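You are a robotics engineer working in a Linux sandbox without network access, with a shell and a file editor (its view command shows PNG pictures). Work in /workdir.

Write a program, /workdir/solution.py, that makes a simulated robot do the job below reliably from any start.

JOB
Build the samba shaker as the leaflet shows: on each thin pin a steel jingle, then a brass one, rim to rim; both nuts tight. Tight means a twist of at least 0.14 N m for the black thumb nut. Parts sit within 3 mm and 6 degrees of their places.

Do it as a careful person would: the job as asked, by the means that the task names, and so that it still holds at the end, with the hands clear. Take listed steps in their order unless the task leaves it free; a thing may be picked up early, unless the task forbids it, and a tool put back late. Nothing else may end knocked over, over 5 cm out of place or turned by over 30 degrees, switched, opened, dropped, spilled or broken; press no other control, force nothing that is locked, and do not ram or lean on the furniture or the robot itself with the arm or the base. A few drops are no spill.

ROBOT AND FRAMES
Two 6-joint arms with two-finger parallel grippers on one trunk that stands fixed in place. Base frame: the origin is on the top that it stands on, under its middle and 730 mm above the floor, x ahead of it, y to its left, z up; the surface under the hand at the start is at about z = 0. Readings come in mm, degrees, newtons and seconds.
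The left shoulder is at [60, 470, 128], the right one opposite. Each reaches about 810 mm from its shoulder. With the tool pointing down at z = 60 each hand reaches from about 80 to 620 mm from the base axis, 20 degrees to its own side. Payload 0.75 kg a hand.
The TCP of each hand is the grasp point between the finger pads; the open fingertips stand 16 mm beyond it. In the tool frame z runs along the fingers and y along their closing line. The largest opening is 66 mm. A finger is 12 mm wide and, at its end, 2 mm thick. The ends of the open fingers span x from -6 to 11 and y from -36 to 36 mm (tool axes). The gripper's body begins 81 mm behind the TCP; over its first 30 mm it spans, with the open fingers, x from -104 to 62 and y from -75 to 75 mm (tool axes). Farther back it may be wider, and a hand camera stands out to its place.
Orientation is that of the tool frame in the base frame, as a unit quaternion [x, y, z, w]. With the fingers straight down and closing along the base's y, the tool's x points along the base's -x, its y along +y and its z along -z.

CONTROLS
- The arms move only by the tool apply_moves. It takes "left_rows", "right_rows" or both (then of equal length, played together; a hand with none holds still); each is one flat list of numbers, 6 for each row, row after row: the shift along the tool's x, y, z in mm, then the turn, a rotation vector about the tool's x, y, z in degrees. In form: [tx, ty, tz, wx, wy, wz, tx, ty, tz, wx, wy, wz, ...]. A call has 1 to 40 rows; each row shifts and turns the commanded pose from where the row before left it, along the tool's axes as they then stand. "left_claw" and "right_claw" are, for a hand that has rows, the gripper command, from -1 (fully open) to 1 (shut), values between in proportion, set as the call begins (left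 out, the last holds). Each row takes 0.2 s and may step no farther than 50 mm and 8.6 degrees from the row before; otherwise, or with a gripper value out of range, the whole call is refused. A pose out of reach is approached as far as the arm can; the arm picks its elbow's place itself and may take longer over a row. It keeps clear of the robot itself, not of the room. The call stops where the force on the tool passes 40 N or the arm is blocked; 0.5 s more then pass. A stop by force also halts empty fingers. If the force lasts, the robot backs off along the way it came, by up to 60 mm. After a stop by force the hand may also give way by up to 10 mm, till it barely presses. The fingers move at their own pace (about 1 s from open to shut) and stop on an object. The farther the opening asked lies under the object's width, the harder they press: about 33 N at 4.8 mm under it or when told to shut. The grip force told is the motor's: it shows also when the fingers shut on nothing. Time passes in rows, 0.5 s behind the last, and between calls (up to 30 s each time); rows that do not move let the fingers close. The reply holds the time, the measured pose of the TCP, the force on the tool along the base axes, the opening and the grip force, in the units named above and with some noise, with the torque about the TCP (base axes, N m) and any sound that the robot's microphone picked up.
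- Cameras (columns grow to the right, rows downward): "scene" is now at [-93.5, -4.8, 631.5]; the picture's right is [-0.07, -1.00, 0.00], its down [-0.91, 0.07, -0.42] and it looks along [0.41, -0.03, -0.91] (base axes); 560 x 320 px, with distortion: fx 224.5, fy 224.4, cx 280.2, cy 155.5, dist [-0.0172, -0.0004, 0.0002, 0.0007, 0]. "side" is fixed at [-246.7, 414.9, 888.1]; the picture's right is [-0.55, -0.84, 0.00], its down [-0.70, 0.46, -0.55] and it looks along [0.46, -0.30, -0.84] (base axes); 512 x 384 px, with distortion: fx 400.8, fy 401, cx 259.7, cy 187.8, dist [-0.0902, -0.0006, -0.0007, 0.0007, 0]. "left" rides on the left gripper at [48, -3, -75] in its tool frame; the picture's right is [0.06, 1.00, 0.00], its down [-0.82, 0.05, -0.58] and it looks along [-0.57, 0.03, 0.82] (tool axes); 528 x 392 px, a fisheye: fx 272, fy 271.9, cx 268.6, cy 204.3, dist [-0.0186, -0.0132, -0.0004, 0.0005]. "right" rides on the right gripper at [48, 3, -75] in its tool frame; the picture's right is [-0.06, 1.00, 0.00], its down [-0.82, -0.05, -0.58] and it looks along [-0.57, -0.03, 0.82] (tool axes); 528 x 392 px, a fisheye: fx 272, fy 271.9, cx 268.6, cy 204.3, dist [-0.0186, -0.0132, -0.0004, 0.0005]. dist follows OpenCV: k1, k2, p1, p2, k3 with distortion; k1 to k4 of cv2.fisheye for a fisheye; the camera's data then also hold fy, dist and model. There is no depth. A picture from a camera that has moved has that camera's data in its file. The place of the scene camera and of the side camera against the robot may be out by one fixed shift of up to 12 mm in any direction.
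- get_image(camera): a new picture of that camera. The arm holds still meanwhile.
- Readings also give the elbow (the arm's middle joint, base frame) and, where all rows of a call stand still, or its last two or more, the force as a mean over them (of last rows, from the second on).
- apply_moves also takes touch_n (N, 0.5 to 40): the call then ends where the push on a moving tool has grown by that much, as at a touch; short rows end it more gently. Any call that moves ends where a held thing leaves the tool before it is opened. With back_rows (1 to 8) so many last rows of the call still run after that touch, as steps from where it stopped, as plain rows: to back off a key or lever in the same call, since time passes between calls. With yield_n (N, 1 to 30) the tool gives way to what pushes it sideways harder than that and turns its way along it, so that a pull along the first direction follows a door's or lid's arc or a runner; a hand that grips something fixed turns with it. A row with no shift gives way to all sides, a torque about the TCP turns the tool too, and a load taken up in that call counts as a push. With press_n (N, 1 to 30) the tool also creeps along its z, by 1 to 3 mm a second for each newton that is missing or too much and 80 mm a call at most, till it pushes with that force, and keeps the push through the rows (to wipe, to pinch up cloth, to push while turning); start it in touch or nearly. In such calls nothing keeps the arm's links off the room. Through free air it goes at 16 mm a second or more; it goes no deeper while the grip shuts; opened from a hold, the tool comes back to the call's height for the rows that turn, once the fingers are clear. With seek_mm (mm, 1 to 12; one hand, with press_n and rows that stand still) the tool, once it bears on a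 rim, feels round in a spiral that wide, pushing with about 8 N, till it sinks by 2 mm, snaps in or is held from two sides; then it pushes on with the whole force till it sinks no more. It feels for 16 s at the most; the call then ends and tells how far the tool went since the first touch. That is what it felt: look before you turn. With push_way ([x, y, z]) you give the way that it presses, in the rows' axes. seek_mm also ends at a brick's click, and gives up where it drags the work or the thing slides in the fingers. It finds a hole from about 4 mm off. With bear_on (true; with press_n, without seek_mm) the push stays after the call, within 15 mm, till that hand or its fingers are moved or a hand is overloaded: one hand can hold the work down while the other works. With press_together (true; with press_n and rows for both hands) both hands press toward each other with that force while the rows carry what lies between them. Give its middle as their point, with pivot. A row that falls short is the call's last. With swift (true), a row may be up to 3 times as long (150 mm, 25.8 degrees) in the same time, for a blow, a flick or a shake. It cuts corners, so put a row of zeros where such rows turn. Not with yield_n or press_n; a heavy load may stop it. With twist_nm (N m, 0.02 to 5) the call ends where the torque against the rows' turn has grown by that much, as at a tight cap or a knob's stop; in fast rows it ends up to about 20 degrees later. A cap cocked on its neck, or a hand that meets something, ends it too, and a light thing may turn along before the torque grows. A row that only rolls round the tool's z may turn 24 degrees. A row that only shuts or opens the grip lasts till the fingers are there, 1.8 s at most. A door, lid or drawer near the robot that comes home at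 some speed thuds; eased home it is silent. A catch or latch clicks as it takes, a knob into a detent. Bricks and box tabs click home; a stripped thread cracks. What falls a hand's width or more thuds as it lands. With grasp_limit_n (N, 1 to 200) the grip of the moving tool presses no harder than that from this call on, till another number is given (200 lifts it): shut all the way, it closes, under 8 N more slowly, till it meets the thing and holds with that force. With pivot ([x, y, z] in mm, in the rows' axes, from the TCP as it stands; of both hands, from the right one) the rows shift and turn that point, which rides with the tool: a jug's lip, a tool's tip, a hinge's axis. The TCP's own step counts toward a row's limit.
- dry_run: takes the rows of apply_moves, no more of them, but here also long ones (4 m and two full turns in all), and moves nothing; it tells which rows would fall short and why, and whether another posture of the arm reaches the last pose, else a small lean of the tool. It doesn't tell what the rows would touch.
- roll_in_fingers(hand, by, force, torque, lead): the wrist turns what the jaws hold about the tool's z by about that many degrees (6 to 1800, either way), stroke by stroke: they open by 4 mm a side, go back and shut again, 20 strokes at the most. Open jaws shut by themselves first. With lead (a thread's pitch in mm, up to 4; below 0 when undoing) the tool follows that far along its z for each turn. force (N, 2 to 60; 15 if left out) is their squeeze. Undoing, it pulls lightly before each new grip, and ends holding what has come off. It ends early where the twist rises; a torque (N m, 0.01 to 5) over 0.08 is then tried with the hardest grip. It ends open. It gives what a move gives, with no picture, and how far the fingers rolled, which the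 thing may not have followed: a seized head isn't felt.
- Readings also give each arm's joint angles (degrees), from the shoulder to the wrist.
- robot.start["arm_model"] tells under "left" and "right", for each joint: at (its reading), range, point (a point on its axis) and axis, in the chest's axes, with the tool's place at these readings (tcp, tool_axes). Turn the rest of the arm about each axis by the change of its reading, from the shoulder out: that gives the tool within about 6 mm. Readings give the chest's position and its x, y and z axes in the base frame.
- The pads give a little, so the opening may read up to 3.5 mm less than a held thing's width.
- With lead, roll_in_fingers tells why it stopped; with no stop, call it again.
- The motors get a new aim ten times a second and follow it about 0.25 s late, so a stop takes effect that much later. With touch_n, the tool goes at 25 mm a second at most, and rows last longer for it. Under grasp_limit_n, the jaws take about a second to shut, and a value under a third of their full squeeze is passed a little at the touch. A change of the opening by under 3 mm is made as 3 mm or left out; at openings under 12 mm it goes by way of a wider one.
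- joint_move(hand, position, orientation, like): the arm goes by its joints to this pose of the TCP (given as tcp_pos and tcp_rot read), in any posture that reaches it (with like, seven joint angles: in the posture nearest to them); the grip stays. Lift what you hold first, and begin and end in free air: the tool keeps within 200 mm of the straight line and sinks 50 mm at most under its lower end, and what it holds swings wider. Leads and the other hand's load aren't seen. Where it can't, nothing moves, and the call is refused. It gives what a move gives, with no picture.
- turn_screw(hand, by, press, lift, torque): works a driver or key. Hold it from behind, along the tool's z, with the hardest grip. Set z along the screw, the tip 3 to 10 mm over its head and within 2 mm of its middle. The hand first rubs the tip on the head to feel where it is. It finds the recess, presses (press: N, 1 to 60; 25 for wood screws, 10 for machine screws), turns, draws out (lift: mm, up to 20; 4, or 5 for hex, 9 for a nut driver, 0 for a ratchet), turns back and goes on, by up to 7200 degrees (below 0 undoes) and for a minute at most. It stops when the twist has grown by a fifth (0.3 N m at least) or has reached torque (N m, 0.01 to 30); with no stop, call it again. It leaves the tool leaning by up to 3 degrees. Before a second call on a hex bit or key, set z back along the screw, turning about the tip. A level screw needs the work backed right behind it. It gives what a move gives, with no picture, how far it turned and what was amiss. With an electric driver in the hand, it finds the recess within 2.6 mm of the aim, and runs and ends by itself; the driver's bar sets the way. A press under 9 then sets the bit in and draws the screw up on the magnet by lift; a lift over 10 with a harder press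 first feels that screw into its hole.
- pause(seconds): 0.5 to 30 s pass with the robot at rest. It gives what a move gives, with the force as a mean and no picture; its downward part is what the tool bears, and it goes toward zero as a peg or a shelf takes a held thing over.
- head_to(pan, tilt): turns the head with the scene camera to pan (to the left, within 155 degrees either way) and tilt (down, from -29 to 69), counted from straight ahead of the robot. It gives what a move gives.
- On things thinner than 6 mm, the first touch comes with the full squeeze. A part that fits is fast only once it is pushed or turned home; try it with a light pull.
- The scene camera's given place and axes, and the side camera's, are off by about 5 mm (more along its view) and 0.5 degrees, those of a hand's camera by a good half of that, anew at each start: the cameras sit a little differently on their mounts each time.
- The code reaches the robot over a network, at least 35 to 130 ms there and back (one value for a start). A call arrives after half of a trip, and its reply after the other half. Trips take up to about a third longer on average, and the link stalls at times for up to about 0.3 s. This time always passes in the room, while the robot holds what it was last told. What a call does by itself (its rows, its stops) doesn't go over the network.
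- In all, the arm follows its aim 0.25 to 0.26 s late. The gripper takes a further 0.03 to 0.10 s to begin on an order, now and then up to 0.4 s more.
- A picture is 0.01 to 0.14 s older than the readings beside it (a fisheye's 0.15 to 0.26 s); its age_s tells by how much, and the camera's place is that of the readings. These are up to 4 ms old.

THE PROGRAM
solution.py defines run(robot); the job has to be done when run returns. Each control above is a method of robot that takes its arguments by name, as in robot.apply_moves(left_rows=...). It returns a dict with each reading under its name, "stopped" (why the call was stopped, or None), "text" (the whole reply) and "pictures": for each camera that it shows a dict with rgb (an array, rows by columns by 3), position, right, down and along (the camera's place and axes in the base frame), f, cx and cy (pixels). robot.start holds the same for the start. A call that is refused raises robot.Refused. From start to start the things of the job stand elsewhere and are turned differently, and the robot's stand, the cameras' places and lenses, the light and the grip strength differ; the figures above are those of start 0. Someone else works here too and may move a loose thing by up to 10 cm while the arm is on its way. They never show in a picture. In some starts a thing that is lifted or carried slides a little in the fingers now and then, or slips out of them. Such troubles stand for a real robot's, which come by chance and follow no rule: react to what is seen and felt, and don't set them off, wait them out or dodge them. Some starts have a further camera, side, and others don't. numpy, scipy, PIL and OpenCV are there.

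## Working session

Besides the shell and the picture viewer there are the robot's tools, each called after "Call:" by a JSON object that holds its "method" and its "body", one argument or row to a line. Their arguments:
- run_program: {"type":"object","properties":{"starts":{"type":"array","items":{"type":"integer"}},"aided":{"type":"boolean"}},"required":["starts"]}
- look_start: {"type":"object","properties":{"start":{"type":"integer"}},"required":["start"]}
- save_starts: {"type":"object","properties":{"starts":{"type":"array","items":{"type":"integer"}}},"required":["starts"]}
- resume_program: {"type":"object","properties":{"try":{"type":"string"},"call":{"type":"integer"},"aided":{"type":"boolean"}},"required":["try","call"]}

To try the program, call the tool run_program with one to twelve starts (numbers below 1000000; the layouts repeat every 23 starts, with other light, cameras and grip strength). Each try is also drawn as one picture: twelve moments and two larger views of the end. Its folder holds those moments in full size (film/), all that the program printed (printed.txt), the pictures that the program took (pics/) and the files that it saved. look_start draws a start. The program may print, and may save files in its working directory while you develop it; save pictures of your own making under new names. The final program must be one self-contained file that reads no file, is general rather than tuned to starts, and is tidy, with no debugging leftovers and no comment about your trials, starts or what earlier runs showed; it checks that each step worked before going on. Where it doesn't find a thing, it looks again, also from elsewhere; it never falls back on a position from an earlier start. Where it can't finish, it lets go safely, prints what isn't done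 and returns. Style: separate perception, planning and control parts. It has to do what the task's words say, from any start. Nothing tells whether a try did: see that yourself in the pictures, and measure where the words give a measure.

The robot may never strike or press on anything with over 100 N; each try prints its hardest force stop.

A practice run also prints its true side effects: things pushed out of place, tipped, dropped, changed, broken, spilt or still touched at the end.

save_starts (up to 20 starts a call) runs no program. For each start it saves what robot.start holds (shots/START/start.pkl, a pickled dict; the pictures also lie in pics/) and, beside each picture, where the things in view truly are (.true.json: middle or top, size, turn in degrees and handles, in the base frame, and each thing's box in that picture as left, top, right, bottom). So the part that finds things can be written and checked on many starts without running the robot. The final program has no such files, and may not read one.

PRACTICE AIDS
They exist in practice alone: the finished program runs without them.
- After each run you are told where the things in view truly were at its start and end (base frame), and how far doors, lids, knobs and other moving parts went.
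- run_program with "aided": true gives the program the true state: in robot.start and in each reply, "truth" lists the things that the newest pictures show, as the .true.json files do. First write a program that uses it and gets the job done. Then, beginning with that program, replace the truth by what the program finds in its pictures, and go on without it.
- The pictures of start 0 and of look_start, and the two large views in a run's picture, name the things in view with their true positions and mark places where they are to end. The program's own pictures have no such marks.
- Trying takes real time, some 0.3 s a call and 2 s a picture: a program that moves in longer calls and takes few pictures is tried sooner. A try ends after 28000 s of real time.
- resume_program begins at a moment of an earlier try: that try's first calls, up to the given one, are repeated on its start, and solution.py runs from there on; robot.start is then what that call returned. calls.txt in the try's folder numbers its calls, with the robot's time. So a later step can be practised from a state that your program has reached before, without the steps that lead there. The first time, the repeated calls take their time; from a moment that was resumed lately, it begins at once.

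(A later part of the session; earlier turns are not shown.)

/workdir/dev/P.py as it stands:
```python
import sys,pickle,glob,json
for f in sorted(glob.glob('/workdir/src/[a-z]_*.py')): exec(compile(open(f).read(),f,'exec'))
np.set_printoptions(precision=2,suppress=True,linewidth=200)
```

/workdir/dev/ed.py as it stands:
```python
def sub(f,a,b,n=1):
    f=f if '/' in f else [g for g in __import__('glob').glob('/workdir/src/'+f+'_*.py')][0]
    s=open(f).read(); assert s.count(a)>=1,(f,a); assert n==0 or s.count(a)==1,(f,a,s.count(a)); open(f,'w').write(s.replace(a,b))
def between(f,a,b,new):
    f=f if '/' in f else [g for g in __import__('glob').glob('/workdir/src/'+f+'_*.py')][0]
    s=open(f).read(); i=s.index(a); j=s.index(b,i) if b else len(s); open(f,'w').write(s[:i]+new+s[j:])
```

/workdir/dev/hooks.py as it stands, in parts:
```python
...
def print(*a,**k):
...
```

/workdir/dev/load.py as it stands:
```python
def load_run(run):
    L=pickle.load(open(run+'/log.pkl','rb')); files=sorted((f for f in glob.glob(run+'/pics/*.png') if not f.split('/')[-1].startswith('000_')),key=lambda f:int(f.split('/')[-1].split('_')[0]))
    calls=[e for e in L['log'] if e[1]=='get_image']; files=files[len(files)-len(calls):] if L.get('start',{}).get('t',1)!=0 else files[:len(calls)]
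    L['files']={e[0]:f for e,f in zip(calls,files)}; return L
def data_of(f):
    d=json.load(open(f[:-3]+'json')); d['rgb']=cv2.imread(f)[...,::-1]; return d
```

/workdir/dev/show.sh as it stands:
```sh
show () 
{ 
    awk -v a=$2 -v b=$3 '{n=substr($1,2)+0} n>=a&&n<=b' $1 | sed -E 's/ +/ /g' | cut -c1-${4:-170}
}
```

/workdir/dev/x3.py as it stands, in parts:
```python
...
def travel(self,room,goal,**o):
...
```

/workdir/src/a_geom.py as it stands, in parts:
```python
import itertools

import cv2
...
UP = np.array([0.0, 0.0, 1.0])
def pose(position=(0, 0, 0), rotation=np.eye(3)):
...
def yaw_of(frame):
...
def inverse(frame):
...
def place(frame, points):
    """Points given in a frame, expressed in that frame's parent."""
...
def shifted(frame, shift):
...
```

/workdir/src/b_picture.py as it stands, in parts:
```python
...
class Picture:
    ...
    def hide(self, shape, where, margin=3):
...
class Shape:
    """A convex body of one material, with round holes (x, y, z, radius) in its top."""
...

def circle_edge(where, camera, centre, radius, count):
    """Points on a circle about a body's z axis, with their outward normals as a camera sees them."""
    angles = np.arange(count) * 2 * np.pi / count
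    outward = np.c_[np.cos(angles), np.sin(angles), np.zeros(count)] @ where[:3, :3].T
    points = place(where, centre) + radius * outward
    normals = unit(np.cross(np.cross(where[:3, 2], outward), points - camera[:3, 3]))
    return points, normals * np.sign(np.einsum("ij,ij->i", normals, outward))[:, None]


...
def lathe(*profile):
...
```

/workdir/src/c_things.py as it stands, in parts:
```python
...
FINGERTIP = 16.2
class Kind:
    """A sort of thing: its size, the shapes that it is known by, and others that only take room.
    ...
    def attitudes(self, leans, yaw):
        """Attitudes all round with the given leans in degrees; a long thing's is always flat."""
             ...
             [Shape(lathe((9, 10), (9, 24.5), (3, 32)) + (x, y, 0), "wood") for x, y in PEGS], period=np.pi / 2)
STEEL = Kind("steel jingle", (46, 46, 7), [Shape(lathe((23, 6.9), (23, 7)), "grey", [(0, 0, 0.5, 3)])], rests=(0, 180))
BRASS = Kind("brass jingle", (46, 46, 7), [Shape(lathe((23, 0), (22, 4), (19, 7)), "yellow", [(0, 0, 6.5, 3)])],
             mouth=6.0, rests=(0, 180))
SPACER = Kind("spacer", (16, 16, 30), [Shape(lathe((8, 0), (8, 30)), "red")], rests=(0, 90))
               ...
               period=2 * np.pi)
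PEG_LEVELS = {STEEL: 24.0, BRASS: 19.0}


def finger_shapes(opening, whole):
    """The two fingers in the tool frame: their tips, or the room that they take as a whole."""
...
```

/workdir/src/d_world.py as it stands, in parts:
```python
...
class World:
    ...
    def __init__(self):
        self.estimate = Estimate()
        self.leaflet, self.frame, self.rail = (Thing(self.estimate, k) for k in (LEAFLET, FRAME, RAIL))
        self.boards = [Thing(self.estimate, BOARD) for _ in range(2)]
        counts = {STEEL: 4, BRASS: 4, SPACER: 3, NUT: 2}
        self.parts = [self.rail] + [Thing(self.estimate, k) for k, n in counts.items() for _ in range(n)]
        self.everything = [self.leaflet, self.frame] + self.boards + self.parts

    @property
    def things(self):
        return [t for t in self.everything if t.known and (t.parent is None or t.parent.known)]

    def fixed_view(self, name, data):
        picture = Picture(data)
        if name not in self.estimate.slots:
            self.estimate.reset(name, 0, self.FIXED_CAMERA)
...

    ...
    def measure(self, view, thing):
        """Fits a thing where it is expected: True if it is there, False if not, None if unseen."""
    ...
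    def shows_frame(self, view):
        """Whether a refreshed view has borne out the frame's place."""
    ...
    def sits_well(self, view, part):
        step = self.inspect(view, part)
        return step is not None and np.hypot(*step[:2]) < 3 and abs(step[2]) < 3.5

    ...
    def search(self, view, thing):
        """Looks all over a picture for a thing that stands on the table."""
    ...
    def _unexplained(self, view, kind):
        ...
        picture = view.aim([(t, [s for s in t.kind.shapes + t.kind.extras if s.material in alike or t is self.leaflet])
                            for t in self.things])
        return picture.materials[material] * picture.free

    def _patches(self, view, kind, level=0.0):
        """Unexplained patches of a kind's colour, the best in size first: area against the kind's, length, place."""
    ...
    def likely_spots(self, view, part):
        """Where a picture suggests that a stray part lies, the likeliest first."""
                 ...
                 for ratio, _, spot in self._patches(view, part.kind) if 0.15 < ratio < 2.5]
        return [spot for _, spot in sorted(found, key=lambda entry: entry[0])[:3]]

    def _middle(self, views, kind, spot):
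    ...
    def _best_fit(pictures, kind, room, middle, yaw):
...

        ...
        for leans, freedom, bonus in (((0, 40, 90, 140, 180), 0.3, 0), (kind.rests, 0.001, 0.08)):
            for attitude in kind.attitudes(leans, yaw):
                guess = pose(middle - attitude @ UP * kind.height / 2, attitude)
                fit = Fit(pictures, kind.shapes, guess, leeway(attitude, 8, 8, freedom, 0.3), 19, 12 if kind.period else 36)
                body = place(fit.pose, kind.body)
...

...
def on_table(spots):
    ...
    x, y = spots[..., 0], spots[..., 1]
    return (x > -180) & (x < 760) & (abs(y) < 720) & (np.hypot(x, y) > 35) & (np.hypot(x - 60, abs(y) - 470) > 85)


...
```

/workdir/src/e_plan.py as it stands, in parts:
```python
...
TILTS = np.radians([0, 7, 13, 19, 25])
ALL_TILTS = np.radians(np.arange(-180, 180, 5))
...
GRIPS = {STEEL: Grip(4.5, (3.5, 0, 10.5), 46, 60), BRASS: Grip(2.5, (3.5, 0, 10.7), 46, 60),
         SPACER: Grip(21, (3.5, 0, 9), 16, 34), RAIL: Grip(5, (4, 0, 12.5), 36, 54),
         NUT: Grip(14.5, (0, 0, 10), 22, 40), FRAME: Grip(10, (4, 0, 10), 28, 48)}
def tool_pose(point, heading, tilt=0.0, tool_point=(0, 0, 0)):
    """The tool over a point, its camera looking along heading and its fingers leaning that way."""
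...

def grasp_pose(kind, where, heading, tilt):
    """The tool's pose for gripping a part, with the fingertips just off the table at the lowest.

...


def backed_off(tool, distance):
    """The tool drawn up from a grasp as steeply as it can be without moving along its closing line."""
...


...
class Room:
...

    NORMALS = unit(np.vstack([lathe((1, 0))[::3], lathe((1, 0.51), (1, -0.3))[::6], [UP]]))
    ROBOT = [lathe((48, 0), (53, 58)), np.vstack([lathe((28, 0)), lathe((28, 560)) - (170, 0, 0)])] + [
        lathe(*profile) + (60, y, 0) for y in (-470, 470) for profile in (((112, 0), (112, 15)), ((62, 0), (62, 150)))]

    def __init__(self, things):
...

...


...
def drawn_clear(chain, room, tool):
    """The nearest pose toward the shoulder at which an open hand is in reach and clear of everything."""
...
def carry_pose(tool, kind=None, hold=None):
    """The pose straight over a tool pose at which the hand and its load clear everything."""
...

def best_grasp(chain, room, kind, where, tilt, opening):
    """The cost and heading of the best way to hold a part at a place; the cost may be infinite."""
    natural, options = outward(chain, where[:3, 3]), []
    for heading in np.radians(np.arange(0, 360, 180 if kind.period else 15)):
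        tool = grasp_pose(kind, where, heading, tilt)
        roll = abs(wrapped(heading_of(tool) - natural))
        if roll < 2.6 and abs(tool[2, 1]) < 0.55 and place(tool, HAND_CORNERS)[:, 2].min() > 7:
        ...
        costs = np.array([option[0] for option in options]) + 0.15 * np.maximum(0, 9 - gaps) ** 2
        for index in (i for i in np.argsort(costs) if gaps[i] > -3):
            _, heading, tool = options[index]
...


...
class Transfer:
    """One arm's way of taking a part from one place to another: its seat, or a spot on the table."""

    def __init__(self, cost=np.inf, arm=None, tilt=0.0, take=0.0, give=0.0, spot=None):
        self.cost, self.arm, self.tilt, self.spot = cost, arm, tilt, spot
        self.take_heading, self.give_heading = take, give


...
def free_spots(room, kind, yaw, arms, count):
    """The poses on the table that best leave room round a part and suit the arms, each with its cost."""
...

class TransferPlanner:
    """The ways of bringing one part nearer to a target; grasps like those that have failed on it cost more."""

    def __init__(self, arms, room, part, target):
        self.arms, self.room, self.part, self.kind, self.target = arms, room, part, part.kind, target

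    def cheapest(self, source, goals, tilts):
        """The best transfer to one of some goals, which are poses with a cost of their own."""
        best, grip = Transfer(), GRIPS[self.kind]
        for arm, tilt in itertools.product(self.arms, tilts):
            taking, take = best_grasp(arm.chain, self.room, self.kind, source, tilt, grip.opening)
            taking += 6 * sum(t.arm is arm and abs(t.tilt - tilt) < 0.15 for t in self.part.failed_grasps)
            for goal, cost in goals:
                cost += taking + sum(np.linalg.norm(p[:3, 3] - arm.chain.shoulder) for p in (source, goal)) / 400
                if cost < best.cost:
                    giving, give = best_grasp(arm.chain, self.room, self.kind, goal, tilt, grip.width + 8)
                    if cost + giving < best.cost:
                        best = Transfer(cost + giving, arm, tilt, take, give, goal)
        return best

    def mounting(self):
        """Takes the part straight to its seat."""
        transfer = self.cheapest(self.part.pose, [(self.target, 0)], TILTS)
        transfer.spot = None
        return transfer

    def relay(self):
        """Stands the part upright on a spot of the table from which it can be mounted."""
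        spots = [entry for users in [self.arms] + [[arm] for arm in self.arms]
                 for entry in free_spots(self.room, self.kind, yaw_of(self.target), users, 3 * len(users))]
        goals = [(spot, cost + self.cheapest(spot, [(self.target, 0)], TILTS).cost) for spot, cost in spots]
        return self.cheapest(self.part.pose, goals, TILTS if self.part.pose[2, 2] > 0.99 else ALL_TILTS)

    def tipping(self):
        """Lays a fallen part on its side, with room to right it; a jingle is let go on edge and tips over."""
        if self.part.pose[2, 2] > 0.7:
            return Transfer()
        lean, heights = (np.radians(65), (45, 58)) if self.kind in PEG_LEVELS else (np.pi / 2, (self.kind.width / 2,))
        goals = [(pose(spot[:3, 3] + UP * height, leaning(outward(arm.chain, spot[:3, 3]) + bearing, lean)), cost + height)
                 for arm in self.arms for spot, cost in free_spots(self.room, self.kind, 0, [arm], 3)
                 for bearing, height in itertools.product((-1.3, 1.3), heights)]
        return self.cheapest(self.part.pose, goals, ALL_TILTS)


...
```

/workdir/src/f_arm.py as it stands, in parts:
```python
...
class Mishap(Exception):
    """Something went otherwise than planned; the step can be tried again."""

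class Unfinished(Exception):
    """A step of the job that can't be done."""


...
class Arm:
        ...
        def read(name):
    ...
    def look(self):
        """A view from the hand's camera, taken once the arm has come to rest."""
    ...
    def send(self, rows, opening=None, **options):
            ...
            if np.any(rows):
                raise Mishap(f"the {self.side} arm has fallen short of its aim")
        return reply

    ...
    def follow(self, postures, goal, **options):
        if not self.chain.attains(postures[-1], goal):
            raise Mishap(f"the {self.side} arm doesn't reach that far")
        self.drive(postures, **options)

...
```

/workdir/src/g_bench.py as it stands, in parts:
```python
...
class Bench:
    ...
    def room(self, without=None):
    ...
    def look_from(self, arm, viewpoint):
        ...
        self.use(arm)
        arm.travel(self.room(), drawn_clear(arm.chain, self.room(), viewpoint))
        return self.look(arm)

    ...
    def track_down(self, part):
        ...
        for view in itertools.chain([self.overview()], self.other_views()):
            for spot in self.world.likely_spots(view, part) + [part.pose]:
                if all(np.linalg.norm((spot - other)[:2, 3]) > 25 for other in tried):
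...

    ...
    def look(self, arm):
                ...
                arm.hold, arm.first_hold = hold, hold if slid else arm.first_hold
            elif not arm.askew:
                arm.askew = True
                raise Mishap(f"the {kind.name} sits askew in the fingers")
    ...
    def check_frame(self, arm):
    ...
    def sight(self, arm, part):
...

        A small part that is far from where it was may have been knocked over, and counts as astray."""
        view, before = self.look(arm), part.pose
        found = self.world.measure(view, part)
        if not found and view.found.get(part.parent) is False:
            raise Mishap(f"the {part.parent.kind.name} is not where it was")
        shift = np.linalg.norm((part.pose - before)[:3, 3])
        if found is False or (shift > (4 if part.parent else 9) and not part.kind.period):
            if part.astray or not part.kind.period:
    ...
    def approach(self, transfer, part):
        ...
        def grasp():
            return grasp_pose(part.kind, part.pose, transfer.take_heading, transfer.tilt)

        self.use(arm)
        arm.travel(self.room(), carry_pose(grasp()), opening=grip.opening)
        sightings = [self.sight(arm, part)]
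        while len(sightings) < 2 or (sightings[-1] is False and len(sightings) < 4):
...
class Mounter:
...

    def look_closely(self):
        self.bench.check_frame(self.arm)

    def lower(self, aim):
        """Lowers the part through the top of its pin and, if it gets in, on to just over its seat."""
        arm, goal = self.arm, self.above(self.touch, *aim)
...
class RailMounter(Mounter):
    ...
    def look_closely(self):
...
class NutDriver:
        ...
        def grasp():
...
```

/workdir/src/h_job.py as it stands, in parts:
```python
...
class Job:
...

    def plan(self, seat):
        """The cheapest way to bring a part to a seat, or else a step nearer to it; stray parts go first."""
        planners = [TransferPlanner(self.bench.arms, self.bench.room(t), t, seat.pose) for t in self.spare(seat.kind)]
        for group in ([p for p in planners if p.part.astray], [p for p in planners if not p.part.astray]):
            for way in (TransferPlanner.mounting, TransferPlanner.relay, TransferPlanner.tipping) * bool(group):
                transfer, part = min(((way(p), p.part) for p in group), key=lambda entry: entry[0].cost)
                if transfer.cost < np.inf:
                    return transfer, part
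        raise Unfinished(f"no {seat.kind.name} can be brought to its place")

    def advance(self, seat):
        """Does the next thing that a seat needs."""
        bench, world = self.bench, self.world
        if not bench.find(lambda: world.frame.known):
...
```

```bash
cd /workdir; . dev/show.sh; show runs/024_start10/log.txt 345 349; echo; show runs/024_start10/log.txt 427 484; echo; show runs/024_start10/log.txt 563 567; show runs/024_start10/log.txt 584 600; echo; show runs/024_start8/log.txt 1247 1253; show runs/024_start8/log.txt 348 352;  echo; show runs/024_start3/log.txt 383 387
```

```text
[345] look right z 106 rai 0.80 [ 0.4 0.4 -0.3] | fra 0.79 [ 0.2 -0.2 -0.5]
[345] IDENT brass jingle True [307. -15.8 8.8] lean 11 | 0.66@11 0.29@166 0.26@116 | truth [305, -19, 9] tilt 14 yaw -76
[345] PLAN t=512 brass jingle at -40 mm along the frame cost 7.8 left tilt 0 from [307.7 -15.7 5.3] head 165 195 to [225.4 61.4 19. ] 
[349] look left z 99 peg 0.93 | rai 0.81 [ 0.1 -0. 0.7] | fra 0.68 [-0.7 0.2 0.1]
[349] measure bra!!! 0.47 [ 2. -0.1 -1.2]
[349] ! Trying again: the brass jingle is not where it was

[427] look right z 105 rai 0.77 [ 0. 0.2 -0.1] | fra 0.78 [ 0.5 -0.1 -0.6]
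[427] IDENT brass jingle True [307.4 -15.9 8.5] lean 11 | 0.65@11 0.38@116 0.25@171 | truth [305, -19, 9] tilt 14 yaw -76
[427] PLAN t=681 brass jingle at -40 mm along the frame cost 13.4 left tilt 25 from [308.1 -15.8 5. ] head 165 195 to [225.6 61.3 19. ] 
[431] look left z 98 peg 1.00 | peg 0.97 | rai 0.95 [0.5 0.4 0.5]
[431] measure bra 0.58 [1. 0.2 0.7]
[434] look left z 38 peg 0.64 | rai 1.00 [-0.4 0.2 0.5] | fra 0.97 [ 0.7 -0.3 0.5]
[434] measure bra 0.56 [ 0.4 -0.1 -0.1]
[436] settle True 1 [-0.3 0.6 0.1] rot [ 0.2 -0.2 0.3]
[437] opening 0 -> 44.6
[440] look left z 105 hold 0.64/0.62 [ 7.1 0.2 14.8] tilt [-24.3 0.4] peg 0.89 | peg 0.95 | rai 0.91 [0.2 0.4 0.6]
[443] look left z 100 hold 0.47/0.46 [ 5.8 -0. 15.1] tilt [-25.2 0.3] peg 0.81 | rai 0.92 [ 0.5 -0.7 0.3] | fra 0.94 [-0.5 -0.4 0.1]
[448] look left z 67 hold 0.54/0.53 [ 5.8 -0. 15.1] tilt [-25.2 0.3] peg 0.83 | rai 0.99 [ 0.6 1.2 -0.3] | fra 0.97 [ 0.3 -0.6 -0.3]
[450] settle True 2 [ 0.6 -1.3 6.8] rot [-0.6 -0.9 -0.3]
[454] dip [ 1. -0.6 -11.1] rot [ 1.2 -1.1 -1.1] F [-0.6 1.3 0.3]
[455] push [ 1.4 -1.1 1. ] F [-0.3 -0.1 3.1]
[457] look left z 39 hold 0.45/0.43 [ 5.8 -0. 15.1] tilt [-25.2 0.3] peg 0.89 | rai!!! 0.86 [0.3 0.8 0.3] | fra 0.96 [ 0.8 -1. -0.7]
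[457] PECK brass jingle True gap 3.5
[458] opening 54 -> 54.7
[461] look left z 104 peg 0.80 | rai 1.00 [0.6 0.9 0.2] | fra 0.95 [-0.3 -0.3 0. ]
[461] inspect 0.63 [-0.6 -0.5 -0.5 1.2 2.8 0. ]
[461] PLAN t=728 brass jingle at +40 mm along the frame cost 14.3 right tilt 25 from [ 531.9 -338.7 19. ] head 15 330 to [218. 140.4 19. ] 
[465] look right z 103 peg 0.94 
[465] measure bra 0.89 [-1.6 1.5 0.2]
[468] look right z 48 peg 0.98 
[468] measure bra 0.82 [-0.7 0.5 0.7]
[469] settle True 0 [ 0.3 -0.1 -0.5] rot [-0.2 0.2 0. ]
[470] opening 0 -> 43.9
[473] look right z 104 hold 0.56/0.57 [ 4.5 0. 12.4] tilt [-24.8 -0.1] peg 0.90 
[476] look right z 97 hold 0.53/0.57 [ 4.5 0. 12.4] tilt [-24.8 -0.1] fra 0.90 [-0.8 0.9 0.6]
[481] look right z 57 hold 0.58/0.58 [ 4.5 0. 12.4] tilt [-24.8 -0.1] peg 0.79 
[481] ! Trying again: the frame is not where it was
[484] overview missing []

[563] look right z 106 fra 0.84 [ 0.1 -0.6 -0.1]
[563] IDENT brass jingle True [ 57.7 -88. 3.5] lean 0 | 0.85@0 0.57@180 0.36@131 | truth [54, -89, 4] tilt 0 yaw -8
[563] PLAN t=911 brass jingle at +95 mm along the frame cost 11.9 left tilt 25 from [ 57.7 -88. 0. ] head 285 195 to [213.3 195.8 19. ] 
[567] look left z 101 
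[567] measure bra!!! 0.69 [-0.5 0.4 0.5]
[567] ! Trying again: the brass jingle is not where it was
[584] look right z 106 fra 0.80 [-0.1 -0.3 -0.1]
[584] IDENT brass jingle True [ 57.9 -87.8 3.5] lean 0 | 0.85@3 0.57@180 0.36@111 | truth [54, -89, 4] tilt 0 yaw -8
[584] PLAN t=961 brass jingle at +95 mm along the frame cost 11.9 left tilt 13 from [ 57.9 -87.8 0. ] head 270 195 to [213.4 195.9 19. ] 
[588] look left z 102 
[588] measure bra 0.64 [-0.7 0.2 0.3]
[591] look left z 28 
[591] measure bra 0.86 [0.7 0.3 0.9]
[593] settle True 1 [-0.4 0.7 -0.5] rot [0.4 0.2 0.1]
[594] opening 0 -> 44.6
[597] look left z 105 hold 0.85/0.85 [ 5.9 0.1 17.5] tilt [-12.5 -0.4] 
[600] look left z 103 hold 0.77/0.78 [ 5.9 0. 17.5] tilt [-12.6 -0.4] peg 0.97 | rai 0.98 [-0.1 0. 0.2] | fra 0.95 [-0.4 -0.4 0.3]

[1247] look left z 107 
[1247] IDENT thumb nut True [469.8 414.5 10.9] lean 90 | 0.97@90 0.64@54 0.64@160 | truth [471, 417, 11] tilt 90 yaw -169
[1247] PLAN t=2148 thumb nut at +135 mm along the frame cost 18.7 left tilt 50 from [468.1 423.8 10.9] head 0 270 to [225.7 7.8 57.4] via [470. 400. 0.] lean 0
[1250] look left z 98 
[1250] measure thu 0.88 [-0.4 0.4 0.3]
[1253] look left z 41 
[1253] measure thu!!! 0.66 [-0.3 0.6 0.7]
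[1253] ! Trying again: the thumb nut is not where it was
[349] look right z 105 peg 0.93 | fra 0.83 [ 0.3 -0. -0. ]
[349] measure spa 1.00 [ 1.2 -0.6 -0. ]
[352] look right z 55 peg 0.93 | fra 0.79 [ 0.1 -1.4 -1.2]
[352] measure spa!!! 0.00 [0. 0. 0.]
[352] ! Trying again: the spacer is not where it was

[384] look right z 103 peg 0.84 | peg 0.74 | rai!!! 0.48 [ -2.3 -11.3 -1.5] | fra 0.88 [-1.7 -0.7 -0.3]
[384] inspect 0.67 [ 0.2 -0.7 0.4 -0.9 -1.5 0. ]
[384] PLAN t=578 brass jingle at -40 mm along the frame cost 7.7 right tilt 0 from [ 325.5 -176.8 19. ] head 45 315 to [261.8 -37.5 19. ] 
[387] look right z 104 peg 0.80 | rai 1.00 [ 1.2 0.4 -1.5] | fra 0.59 [-2. -0.3 0.4]
[387] measure bra!!! 0.03 [-1.5 -1.1 -0.3]
[387] ! Trying again: the brass jingle is not where it was
```

```bash
cd /workdir; python3 - <<'EOF'
import glob,re,collections,numpy as np
G=collections.defaultdict(list); I=collections.defaultdict(list)
for f in glob.glob('runs/02[2-4]*/log.txt'):
    kind=None
    for l in open(f):
        m=re.search(r'PECK (.*) (True|False) gap (\S+)',l)
        if m:
            kind=m[1]
            if float(m[3])<15: G[kind].append(float(m[3]))
        if 'snug' in l: kind='tight'
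        m=re.search(r'inspect (\S+) (.*)',l)
        if m:
            v=[float(x) for x in m[2].strip('[] ').split()] if m[2]!='None' else None
            I[kind].append((float(m[1]),v,f[5:16],l.split()[0]))
for k,v in G.items(): print(k,np.sort(v).round(1).tolist())
for k,v in I.items():
    a=np.array([x[1] for x in v if x[1]]); print(k,len(v),'none',sum(x[1] is None for x in v),'support',np.percentile([x[0] for x in v if x[1]],[0,10,50]).round(2),'xy',np.percentile(np.hypot(a[:,0],a[:,1]),[50,90,100]).round(1),'z',np.sort(a[:,2])[[0,1,2,len(a)//2,-3,-2,-1]],'lean',np.sort(np.hypot(a[:,3],a[:,4]))[[len(a)//2,-3,-2,-1]].round(1))
EOF
```

```text
steel jingle [-0.8, -0.8, -0.3, -0.2, 0.0, 0.1, 0.1, 0.2, 0.2, 0.5, 0.6, 0.7, 0.7, 0.9, 1.3, 1.3, 1.4, 1.4, 1.5, 1.6, 1.6, 1.7, 1.7, 1.8, 1.8, 1.9, 1.9, 2.0, 2.0, 2.0, 2.0, 2.0, 2.1, 2.1, 2.2, 2.3, 2.3, 2.3, 2.3, 2.4, 2.5, 2.5, 2.5, 2.7, 2.8, 2.9, 3.0, 3.2, 3.2, 3.3, 3.4, 3.4, 3.5, 3.6, 3.9, 4.1, 6.4, 6.8, 6.9, 7.0, 7.0]
brass jingle [0.4, 0.8, 1.4, 1.4, 1.5, 2.0, 2.1, 2.3, 2.4, 2.7, 3.3, 3.4, 3.5, 3.5, 3.7, 3.8, 3.9, 4.0, 4.0, 4.2, 4.3, 4.3, 4.5, 4.5, 4.5, 4.5, 4.6, 4.7, 4.8, 4.8, 4.9, 4.9, 4.9, 5.0, 5.1, 5.1, 5.1, 5.2, 5.2, 5.4, 5.5, 5.6, 5.6, 5.8, 5.9, 6.1, 6.1, 6.3, 6.5]
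spacer [-0.3, 0.6, 0.8, 1.2, 1.4, 1.5, 1.7, 1.7, 1.7, 1.7, 1.8, 1.8, 2.0, 2.0, 2.2, 2.2, 2.3, 2.3, 2.3, 2.3, 2.4, 2.4, 2.4, 2.5, 2.5, 2.7, 2.8, 2.9, 3.0, 3.1, 3.3, 3.5, 3.8, 4.0]
rail [-0.7, 0.1, 0.1, 0.1, 0.2, 0.3, 0.4, 0.4, 0.6, 0.8, 1.6]
thumb nut [-2.8, -2.8, -2.8, -2.6, -2.5, -2.1, -1.8, -1.8, -1.8, -1.7, -1.7, -1.7, -1.4, -1.3, -1.3, -1.2, -1.1, -0.9, -0.9, -0.8, -0.6, -0.5, 0.1, 0.1, 0.6, 1.7, 2.5, 2.6, 2.6, 2.7, 2.7, 3.0, 3.3, 3.3, 3.4, 3.4, 3.4, 3.4, 3.6, 3.7, 4.0, 4.0, 4.0, 4.5, 4.8, 4.9, 5.0, 5.0, 5.0, 5.0, 5.1, 5.2, 5.4, 5.5, 5.5, 5.6, 5.7]
steel jingle 60 none 0 support [0.63 0.71 0.78] xy [0.8 1.5 1.8] z [-4.3 -4.3 -3.8 -1.6  0.5  0.7  3.1] lean [3.8 9.2 9.3 9.5]
brass jingle 49 none 0 support [0.56 0.65 0.72] xy [1.5 2.2 2.6] z [-1.5 -1.2 -1.2 -0.7  0.4  0.4  0.6] lean [4.8 6.9 7.1 7.4]
spacer 36 none 0 support [0.7  0.76 0.83] xy [0.2 0.8 4. ] z [-1.1 -1.1 -1.  -0.6 -0.4 -0.3 -0.1] lean [ 1.9  8.7 12.6 12.8]
rail 11 none 0 support [0.9  0.91 0.93] xy [0.1 0.5 0.6] z [0.4 0.4 0.5 0.6 0.7 0.8 0.9] lean [0.4 0.5 0.5 0.7]
thumb nut 43 none 6 support [0.55 0.63 0.8 ] xy [0.8 1.7 2.7] z [-1.5 -1.4 -1.4 -0.6  0.2  0.3  0.7] lean [ 4.9 10.7 11.7 11.8]
tight 20 none 0 support [0.71 0.73 0.8 ] xy [1.4 2.6 3. ] z [-2.2 -2.  -1.9 -0.9 -0.4 -0.2 -0.2] lean [ 5.6 11.2 11.9 13.9]
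```

```bash
cd /workdir; grep -H "inspect" runs/02[2-4]*/log.txt | sed -E 's/runs\///; s/\/log.txt//; s/\[ */[/g; s/ +/ /g' | awk '$6+0<-3' | head; . dev/show.sh; show runs/024_start9/log.txt 336 380 | grep -E "hold|inspect"; show runs/024_start12/log.txt 246 290 | grep -E "hold|inspect"; grep -h "hold" runs/024_start9/log.txt | head -12 | cut -c1-90
```

```text
024_start12:[282] inspect 0.81 [-0.1 0.3 -4.3 1. -3.7 0. ]
024_start12:[285] inspect 0.69 [0.3 -0.2 -3.1 -6.8 -4.5 -0. ]
024_start9:[373] inspect 0.82 [-1.3 -0.3 -3.8 -0. 6. -0. ]
024_start9:[376] inspect 0.86 [-1. -0.1 -4.3 1.4 4. -0.1]
024_start9:[379] inspect 0.75 [-1.3 0.3 -3.3 2.8 8.9 0. ]
[348] look right z 100 hold 0.80/0.80 [ 2. 0.2 20. ] tilt [-1.5 -0.4] fra 1.00 [-0.1 -0. 0.5]
[351] look right z 98 hold 0.69/0.72 [ 1.9 -0. 20. ] tilt [-1.6 -0.4] peg 1.00 | fra 0.67 [-0.5 -0.5 -0.1]
[356] look right z 73 hold 0.65/0.75 [ 2. 0.2 20. ] tilt [-1.7 -0.6] peg 0.90 | rai 1.00 [-0.4 -0.2 0.8] | fra 0.92 [-0.3 -0. -0.3]
[369] look right z 34 hold 0.58/0.81 [ 3.2 0. 19. ] tilt [ 0.1 -0. ] peg 0.92 | rai 0.97 [-0.7 -0.1 0.2] | fra 0.97 [-0.4 -0.1 0.1]
[373] inspect 0.82 [-1.3 -0.3 -3.8 -0. 6. -0. ]
[376] inspect 0.86 [-1. -0.1 -4.3 1.4 4. -0.1]
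[379] inspect 0.75 [-1.3 0.3 -3.3 2.8 8.9 0. ]
[256] look left z 104 hold 0.67/0.67 [ 2.6 0. 19.6] tilt [-1.8 0.3] fra 0.99 [-0. 0.1 0.7]
[259] look left z 105 hold 0.76/0.76 [ 2.6 0.2 19.6] tilt [-1.9 -0. ] peg 0.93 | rai 0.97 [ 0.2 0.8 -0.3] | fra 0.68 [-1.2 0. 0.3]
[263] look left z 77 hold 0.41/0.58 [ 3.2 0. 18.4] tilt [ 0.1 -0.1] peg 1.00 | rai 0.86 [-0.3 -0.1 0.5] | fra 0.90 [ 0.3 -1.2 0. ]
[278] look left z 31 hold 0.54/0.75 [ 3.2 0. 18.4] tilt [ 0.1 -0.1] rai 0.88 [-0.7 0.2 0.5] | fra 0.83 [ 0.3 -0.3 -0.1]
[282] inspect 0.81 [-0.1 0.3 -4.3 1. -3.7 0. ]
[285] inspect 0.69 [ 0.3 -0.2 -3.1 -6.8 -4.5 -0. ]
[47]    look left z 104 hold 0.78/0.79 [ 5.6 -0.  16. ] tilt [-0.   0.7] peg 0.96  | fra 0
[50]    look left z 104 hold 0.78/0.78 [ 5.7  0.  16.1] tilt [0.4 0.6] peg 1.00  | rai 0.9
[86]    look right z 103 hold 0.95/1.00 [ 3.7 -0.1 18.2] tilt [0.4 0.2] rai 0.99 [-0.6 -0.
[89]    look right z 102 hold 0.71/0.79 [ 3.3  0.2 18.1] tilt [0.2 0.1] fra 0.64 [-0.1  0.
[93]    look right z 74 hold 0.72/0.78 [ 3.6 -0.2 18.3] tilt [-0.3  0.3] peg 0.97  | rai 0
[106]    look right z 34 hold 0.52/0.59 [ 4.1 -0.  18.1] tilt [0.1 0.1] rai!!! 0.81 [-1.4 
[123]    look left z 104 hold 0.78/0.79 [ 5.9 -0.1 15.1] tilt [-25.6   0.5] peg 0.93  | fr
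[158]    look right z 104 hold 0.89/0.88 [ 3.3  0.  17. ] tilt [0.5 0. ] peg 0.96  | rai 0
[161]    look right z 100 hold 0.45/0.46 [ 3.1 -0.  17.1] tilt [0.1 0.1] fra 0.64 [ 0.8 -1
[165]    look right z 76 hold 0.77/0.82 [ 3.2 -0.3 17.3] tilt [-0.7  0.8] peg 0.94  | rai!
[177]    look right z 32 hold 0.58/0.64 [ 3.1 -0.  17.1] tilt [0.1 0.1] peg 0.96  | rai 0.
[194]    look left z 104 hold 0.48/0.40 [ 4.8 -0.  15.5] tilt [-7.5  0.4] peg 0.80  | fra!
```

```bash
cd /workdir; rm -rf src_bak5; cp -r src src_bak5; cat > /tmp/e.py <<'EOF'
exec(open('dev/ed.py').read())
# 1 dish
sub('b','''def circle_edge(''','''class Dish(Shape):
    """A shiny dish. Of its convex side only the crown shows, as its wall mirrors the table."""

    def __init__(self, rim, crown, material, holes):
        super().__init__(rim, material, holes)
        self.crown = Shape(crown, material)

    def silhouette(self, where, camera, spacing):
        side = self.crown if place(inverse(where), camera[:3, 3])[2] < 0 else super()
        return side.silhouette(where, camera, spacing)


def circle_edge(''')
sub('c','''STEEL = Kind("steel jingle", (46, 46, 7), [Shape(lathe((23, 6.9), (23, 7)), "grey", [(0, 0, 0.5, 3)])], rests=(0, 180))
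''','''STEEL = Kind("steel jingle", (46, 46, 7),
             [Dish(lathe((23, 6.9), (23, 7)), lathe((22.2, 2), (22.2, 2.1)), "grey", [(0, 0, 0.5, 3)])], rests=(0, 180))
''')
# robot feet
sub('c','''PEG_LEVELS = {STEEL: 24.0, BRASS: 19.0}
''','''PEG_LEVELS = {STEEL: 24.0, BRASS: 19.0}
ROBOT_FEET = [Shape(lathe((48, 0), (53, 58)), "black")] + [
    Shape(lathe((112, 0), (112, 15)) + (60, y, 0), "black") for y in (-470, 470)]
''')
sub('e','''    ROBOT = [lathe((48, 0), (53, 58)), np.vstack([lathe((28, 0)), lathe((28, 560)) - (170, 0, 0)])] + [
        lathe(*profile) + (60, y, 0) for y in (-470, 470) for profile in (((112, 0), (112, 15)), ((62, 0), (62, 150)))]
''','''    ROBOT = ([foot.vertices for foot in ROBOT_FEET] + [np.vstack([lathe((28, 0)), lathe((28, 560)) - (170, 0, 0)])]
             + [lathe((80, 0), (80, 150)) + (60, y, 0) for y in (-470, 470)])
''')
sub('d','''                            for t in self.things])
        return picture''','''                            for t in self.things])
        for foot in ROBOT_FEET:
            picture.hide(foot, np.eye(4), 0)
        return picture''')
sub('d','''    return (x > -180) & (x < 760) & (abs(y) < 720) & (np.hypot(x, y) > 35) & (np.hypot(x - 60, abs(y) - 470) > 85)
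''','''    return (x > -180) & (x < 760) & (abs(y) < 720)
''')
sub('d','''        return [spot for _, spot in sorted(found, key=lambda entry: entry[0])[:3]]
''','''        return [spot for _, spot in sorted(found + [(1.5, part.pose)], key=lambda entry: entry[0])[:4]]
''')
sub('g','''            for spot in self.world.likely_spots(view, part) + [part.pose]:''','''            for spot in self.world.likely_spots(view, part):''')
# 7 rail along its length
sub('d','''            for attitude in kind.attitudes(leans, yaw):
                guess = pose(middle - attitude @ UP * kind.height / 2, attitude)
''','''            for attitude, along in itertools.product(kind.attitudes(leans, yaw), range(-45, 46, 15) if kind.period else [0]):
                guess = pose(middle + attitude @ (along, 0, -kind.height / 2), attitude)
''')
# 9
sub('d','''np.hypot(*step[:2]) < 3 and abs(step[2]) < 3.5''','''np.hypot(*step[:2]) < 3 and -3 < step[2] < 2''')
# 2
sub('g','''            elif not arm.askew:
''','''            elif not arm.askew and view.camera()[2, 2] < -0.3:
''')
# 3
sub('g','''        A small part that is far from where it was may have been knocked over, and counts as astray."""
        view, before = self.look(arm), part.pose
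        found = self.world.measure(view, part)
''','''        A small part that is far from where it was may have been knocked over, and counts as astray.
        One that has been found anew since a failed grasp is trusted to be there even if it is hard to make out."""
        view, before = self.look(arm), part.pose
        found = self.world.measure(view, part)
        if not found and part.astray and len(part.failed_grasps) > 1:
            return None
''')
# 4
sub('f','''class Unfinished(Exception):''','''class FellShort(Mishap):
    """An arm has stopped short of a pose that it can't take."""


class Unfinished(Exception):''')
sub('f','''                raise Mishap(f"the {self.side} arm has fallen short of its aim")''','''                raise FellShort(f"the {self.side} arm has fallen short of its aim")''')
sub('f','''            raise Mishap(f"the {self.side} arm doesn't reach that far")''','''            raise FellShort(f"the {self.side} arm doesn't reach that far")''')
sub('g','''        arm.travel(self.room(), drawn_clear(arm.chain, self.room(), viewpoint))
''','''        with contextlib.suppress(FellShort):
            arm.travel(self.room(), drawn_clear(arm.chain, self.room(), viewpoint))
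''')
sub('a','import itertools\n','import contextlib\nimport itertools\n')
# 8
sub('g','''    def look_closely(self):
        self.bench.check_frame(self.arm)
''','''    def look_closely(self):
        view = self.bench.look(self.arm)
        if view.found[self.frame] is False and not self.world.shows_frame(view):
            raise Mishap("the frame is not where it was")
''')
# 6 floor and tight grasps
sub('c','''    @property
    def top(self):''','''    @property
    def floor(self):
        """How low fingers may go beside it: to what it lies on, or to the table if it sits on a peg."""
        return 0.0 if self.parent else max(0.0, place(self.pose, self.kind.body)[:, 2].min() - 0.5)

    @property
    def top(self):''')
between('e','def grasp_pose(','def backed_off','''def grasp_pose(kind, where, heading, tilt, floor=0.0):
    """The tool's pose for gripping a part, with the fingertips just off a floor at the lowest.

    Heading and tilt count in the part's own frame."""
    grip = GRIPS[kind]
    tool = where @ tool_pose(UP * grip.height, heading, tilt, grip.tool_point)
    lowest = place(tool, [(x, y * grip.opening, FINGERTIP) for x in (-1, 9) for y in (-0.5, 0.5)])[:, 2].min()
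    return shifted(tool, UP * max(0, floor + 1.2 - lowest))


''')
sub('e','''def best_grasp(chain, room, kind, where, tilt, opening):
    """The cost and heading of the best way to hold a part at a place; the cost may be infinite."""''','''def best_grasp(chain, room, kind, where, tilt, opening, floor=0.0, overlap=3.0):
    """The cost and heading of the best way to hold a part at a place; the cost may be infinite.

    The fingers may have to edge other things aside by `overlap` at the most."""''')
sub('e','''        tool = grasp_pose(kind, where, heading, tilt)
        roll =''','''        tool = grasp_pose(kind, where, heading, tilt, floor)
        roll =''')
sub('e','if gaps[i] > -3):','if gaps[i] > -overlap):')
sub('e','''take=0.0, give=0.0, spot=None):
        self.cost, self.arm, self.tilt, self.spot = cost, arm, tilt, spot
''','''take=0.0, give=0.0, spot=None, opening=66.0):
        self.cost, self.arm, self.tilt, self.spot, self.opening = cost, arm, tilt, spot, opening
''')
between('e','class TransferPlanner:','    def tipping','''class TransferPlanner:
    """The ways of bringing one part nearer to a target; grasps like those that have failed on it cost more.

    A part that is `hemmed_in` is taken with the fingers barely open, even if they brush its neighbours."""

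    def __init__(self, arms, room, part, target, hemmed_in=False):
        self.arms, self.room, self.part, self.kind, self.target = arms, room, part, part.kind, target
        self.grip = GRIPS[self.kind]
        self.opening, self.overlap = (self.grip.width + 7, 9) if hemmed_in else (self.grip.opening, 3)

    def cheapest(self, goals, tilts, start=None):
        """The best transfer from the part's place, or another start, to one of some poses with a cost of their own."""
        best = Transfer()
        source, floor = (self.part.pose, self.part.floor) if start is None else (start, 0.0)
        for arm, tilt in itertools.product(self.arms, tilts):
            taking, take = best_grasp(arm.chain, self.room, self.kind, source, tilt, self.opening, floor, self.overlap)
            taking += 6 * sum(t.arm is arm and abs(t.tilt - tilt) < 0.15 for t in self.part.failed_grasps)
            for goal, cost in goals:
                cost += taking + sum(np.linalg.norm(p[:3, 3] - arm.chain.shoulder) for p in (source, goal)) / 400
                if cost < best.cost:
                    giving, give = best_grasp(arm.chain, self.room, self.kind, goal, tilt, self.grip.width + 8)
                    if cost + giving < best.cost:
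                        best = Transfer(cost + giving, arm, tilt, take, give, goal, self.opening)
        return best

    def mounting(self):
        """Takes the part straight to its seat."""
        transfer = self.cheapest([(self.target, 0)], TILTS)
        transfer.spot = None
        return transfer

    def relay(self):
        """Stands the part upright on a spot of the table from which it can be mounted."""
        spots = [entry for users in [self.arms] + [[arm] for arm in self.arms]
                 for entry in free_spots(self.room, self.kind, yaw_of(self.target), users, 3 * len(users))]
        goals = [(spot, cost + self.cheapest([(self.target, 0)], TILTS, spot).cost) for spot, cost in spots]
        return self.cheapest(goals, TILTS if self.part.pose[2, 2] > 0.99 else ALL_TILTS)

''')
sub('e','''        return self.cheapest(self.part.pose, goals, ALL_TILTS)''','''        return self.cheapest(goals, ALL_TILTS)''')
sub('g','''            return grasp_pose(part.kind, part.pose, transfer.take_heading, transfer.tilt)''','''            return grasp_pose(part.kind, part.pose, transfer.take_heading, transfer.tilt, part.floor)''')
sub('g','''        arm.travel(self.room(), carry_pose(grasp()), opening=grip.opening)
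        sightings''','''        arm.travel(self.room(), carry_pose(grasp()), opening=transfer.opening)
        sightings''')
between('h','    def plan(self, seat):','    def advance','''    def plan(self, seat):
        """The cheapest way to bring a part to a seat, or else a step nearer to it; the nearest stray goes first."""
        spare = sorted(self.spare(seat.kind), key=lambda t: np.linalg.norm((t.pose - seat.pose)[:3, 3]))
        groups = [[t] for t in spare if t.astray] + [[t for t in spare if not t.astray]]
        for group, hemmed_in in itertools.product(filter(None, groups), (False, True)):
            planners = [TransferPlanner(self.bench.arms, self.bench.room(t), t, seat.pose, hemmed_in) for t in group]
            for way in (TransferPlanner.mounting, TransferPlanner.relay, TransferPlanner.tipping):
                transfer, part = min(((way(p), p.part) for p in planners), key=lambda entry: entry[0].cost)
                if transfer.cost < np.inf:
                    return transfer, part
        raise Unfinished(f"no {seat.kind.name} can be brought to its place")

''')
EOF
python3 /tmp/e.py; head -20 src/a_geom.py; OMP_NUM_THREADS=1 python3 dev/t6.py | head -12;  OMP_NUM_THREADS=1 python3 dev/ident.py steel runs/024_start{9,12,0,3,10} | cut -c1-150
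```

```text
import contextlib
import itertools

import cv2
import numpy as np
from scipy.spatial.transform import Rotation

# ======================================================================================
# GEOMETRY: poses are 4 x 4 matrices, lengths are in mm
# ======================================================================================

UP = np.array([0.0, 0.0, 1.0])


def pose(position=(0, 0, 0), rotation=np.eye(3)):
    result = np.eye(4)
    result[:3, :3], result[:3, 3] = rotation, position
    return result


0 missing [] nut err [12. 15.] astray []
1 missing [] nut err [13. 12.] astray []
2 missing [] nut err [6. 6.] astray []
3 missing [] nut err [2. 2.] astray []
4 missing [] nut err [24. 22.] astray []
5 missing [] nut err [11. 11.] astray []
6 missing [] nut err [6. 7.] astray []
7 missing [] nut err [6. 6.] astray []
8 missing [] nut err [9. 9.] astray []
9 missing [] nut err [9. 8.] astray []
10 missing [] nut err [2. 1.] astray []
11 missing [] nut err [10.  8.] astray []
rt9 72 steel True [-2.  1. -0.] lean 0/0 | 0.78/0.78@1 0.50/0.50@170 0.36/0.36@120 1s
rt9 145 steel True [-3.  1. -0.] lean 0/0 | 0.89/0.89@2 0.56/0.56@38 0.55/0.55@174 1s
rt9 216 steel True [-2.  2. -0.] lean 0/0 | 0.85/0.85@1 0.62/0.62@173 0.57/0.57@24 1s
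rt9 280 steel True [-2.  1. -0.] lean 180/180 | 0.86/0.86@179 0.64/0.64@159 0.47/0.47@5 1s
rt9 330 steel True  lean 180/None | 0.82/0.82@179 0.50/0.50@139 0.45/0.45@3 1s
t12 99 steel True [-2. -2. -1.] lean 0/0 | 0.87/0.87@3 0.61/0.61@176 0.48/0.48@43 1s
t12 196 steel True [-1. -3. -0.] lean 180/180 | 0.90/0.90@178 0.53/0.53@44 0.46/0.46@127 1s
t12 240 steel True  lean 180/None | 0.79/0.79@180 0.50/0.50@156 0.49/0.49@5 1s
rt0 68 steel True [-2.  2. -1.] lean 0/0 | 0.88/0.88@2 0.57/0.57@178 0.54/0.54@153 1s
rt0 130 steel False  lean 0/None | 0.28/0.28@71 0.27/0.27@108 0.11/0.11@146 1s
rt0 144 steel False  lean 0/None | 0.29/0.29@52 0.28/0.28@129 0.22/0.22@86 1s
rt0 157 steel False  lean 0/None |  0s
rt0 171 steel True [-4.  0. -1.] lean 0/0 | 0.70/0.70@3 0.43/0.43@175 0.38/0.38@103 1s
rt0 329 steel True [-5.  0. -0.] lean 0/0 | 0.90/0.90@1 0.67/0.67@23 0.54/0.54@148 1s
rt0 344 steel True [-3.  1.  1.] lean 14/15 | 0.69/0.69@14 0.31/0.31@170 0.26/0.26@112 1s
rt0 378 steel True [-5.  0. -0.] lean 0/0 | 0.88/0.88@1 0.58/0.58@174 0.48/0.48@120 1s
rt0 441 steel False  lean 0/None | 0.08/0.08@38 0.08/0.08@151 0.07/0.07@142 1s
rt0 465 steel False  lean 0/None | 0.30/0.30@52 0.28/0.28@131 0.22/0.22@95 1s
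rt0 527 steel False  lean 0/None | 0.11/0.11@145 0.11/0.11@35 0.06/0.06@180 1s
rt3 68 steel True [-5.  0.  1.] lean 19/19 | 0.87/0.87@19 0.59/0.59@180 0.50/0.50@34 1s
rt3 132 steel True [-5. -2. -0.] lean 0/0 | 0.83/0.83@2 0.59/0.59@22 0.58/0.58@175 1s
rt3 197 steel False  lean 0/22 | 0.32/0.32@26 0.19/0.19@58 0.18/0.18@161 1s
rt3 211 steel False  lean 0/None |  0s
rt3 240 steel True [-4. -1.  0.] lean 9/9 | 0.85/0.85@9 0.58/0.58@154 0.40/0.40@174 1s
t10 138 steel True [ 1.  2. -2.] lean 36/33 | 0.76/0.76@36 0.46/0.46@146 0.45/0.45@129 1s
```

```bash
cd /workdir; OMP_NUM_THREADS=1 python3 dev/ident.py rail runs/024_start{12,3} runs/023_start{0,11,2,3} | cut -c1-150;  OMP_NUM_THREADS=1 python3 dev/ident.py thumb runs/024_start{10,8} | cut -c1-150 | head -30
```

```text
t12 784 rail True [-2. -2.  0.] lean 0/0 | 0.66/0.66@0 1s
rt3 1103 rail True [-3. -1.  0.] lean 0/0 | 0.79/0.79@2 1s
t11 825 rail True [-1.  1.  0.] lean 0/0 | 0.74/0.74@0 1s
rt3 1137 rail True [-2.  0.  0.] lean 0/0 | 0.66/0.66@0 1s
t10 937 thumb True [ 5.  1. -0.] lean 180/180 | 0.96/0.96@1 0.85/0.85@177 0.56/0.56@54 3s
t10 975 thumb True [ 4.  3. -0.] lean 90/90 | 0.95/0.95@90 0.67/0.67@138 0.62/0.62@168 3s
t10 1012 thumb True [ 4.  1. -0.] lean 0/0 | 0.99/0.99@2 0.86/0.86@172 0.84/0.84@156 3s
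t10 1226 thumb True [ 5.  1. -0.] lean 90/90 | 0.81/0.81@90 0.69/0.69@106 0.64/0.64@54 2s
t10 1239 thumb False  lean 12/None |  0s
t10 1283 thumb False  lean 0/None |  0s
t10 1297 thumb False  lean 0/None | 0.16/0.16@90 0.14/0.14@88 0.13/0.13@90 3s
t10 1315 thumb False  lean 0/None | 0.15/0.15@93 0.15/0.15@90 0.14/0.14@88 2s
t10 1328 thumb False  lean 0/None | 0.15/0.15@90 0.14/0.14@97 0.12/0.12@180 3s
t10 1346 thumb False  lean 0/None |  0s
t10 1418 thumb False  lean 0/None |  0s
t10 1518 thumb False  lean 0/None |  0s
t10 1560 thumb False  lean 0/None |  0s
t10 1574 thumb False  lean 0/None | 0.15/0.15@90 0.14/0.14@90 0.14/0.14@95 3s
t10 1592 thumb False  lean 0/None | 0.13/0.13@92 0.12/0.12@90 0.12/0.12@90 3s
t10 1623 thumb False  lean 0/None |  0s
t10 1696 thumb False  lean 0/None |  0s
t10 1755 thumb False  lean 0/None | 0.16/0.16@70 0.16/0.16@88 0.15/0.15@90 3s
t10 1821 thumb False  lean 0/None | 0.15/0.15@84 0.13/0.13@0 0.12/0.12@90 2s
t10 1944 thumb False  lean 0/None |  0s
rt8 821 thumb True [-2. -2. -0.] lean 180/180 | 0.97/0.97@1 0.95/0.95@180 0.81/0.81@25 3s
rt8 859 thumb True [-2. -2. -0.] lean 90/90 | 0.91/0.91@90 0.67/0.67@5 0.66/0.66@158 3s
rt8 896 thumb True [-2. -1. -0.] lean 0/0 | 0.96/0.96@2 0.87/0.87@170 0.83/0.83@166 3s
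rt8 1047 thumb True [-2. -2. -0.] lean 180/180 | 0.61/0.61@9 0.61/0.61@178 0.57/0.57@28 3s
rt8 1247 thumb True [-1. -3. -0.] lean 90/90 | 0.98/0.98@89 0.64/0.64@54 0.64/0.64@160 3s
rt8 1308 thumb True [-2. -3. -0.] lean 0/0 | 1.00/1.00@2 0.93/0.93@175 0.83/0.83@158 3s
```

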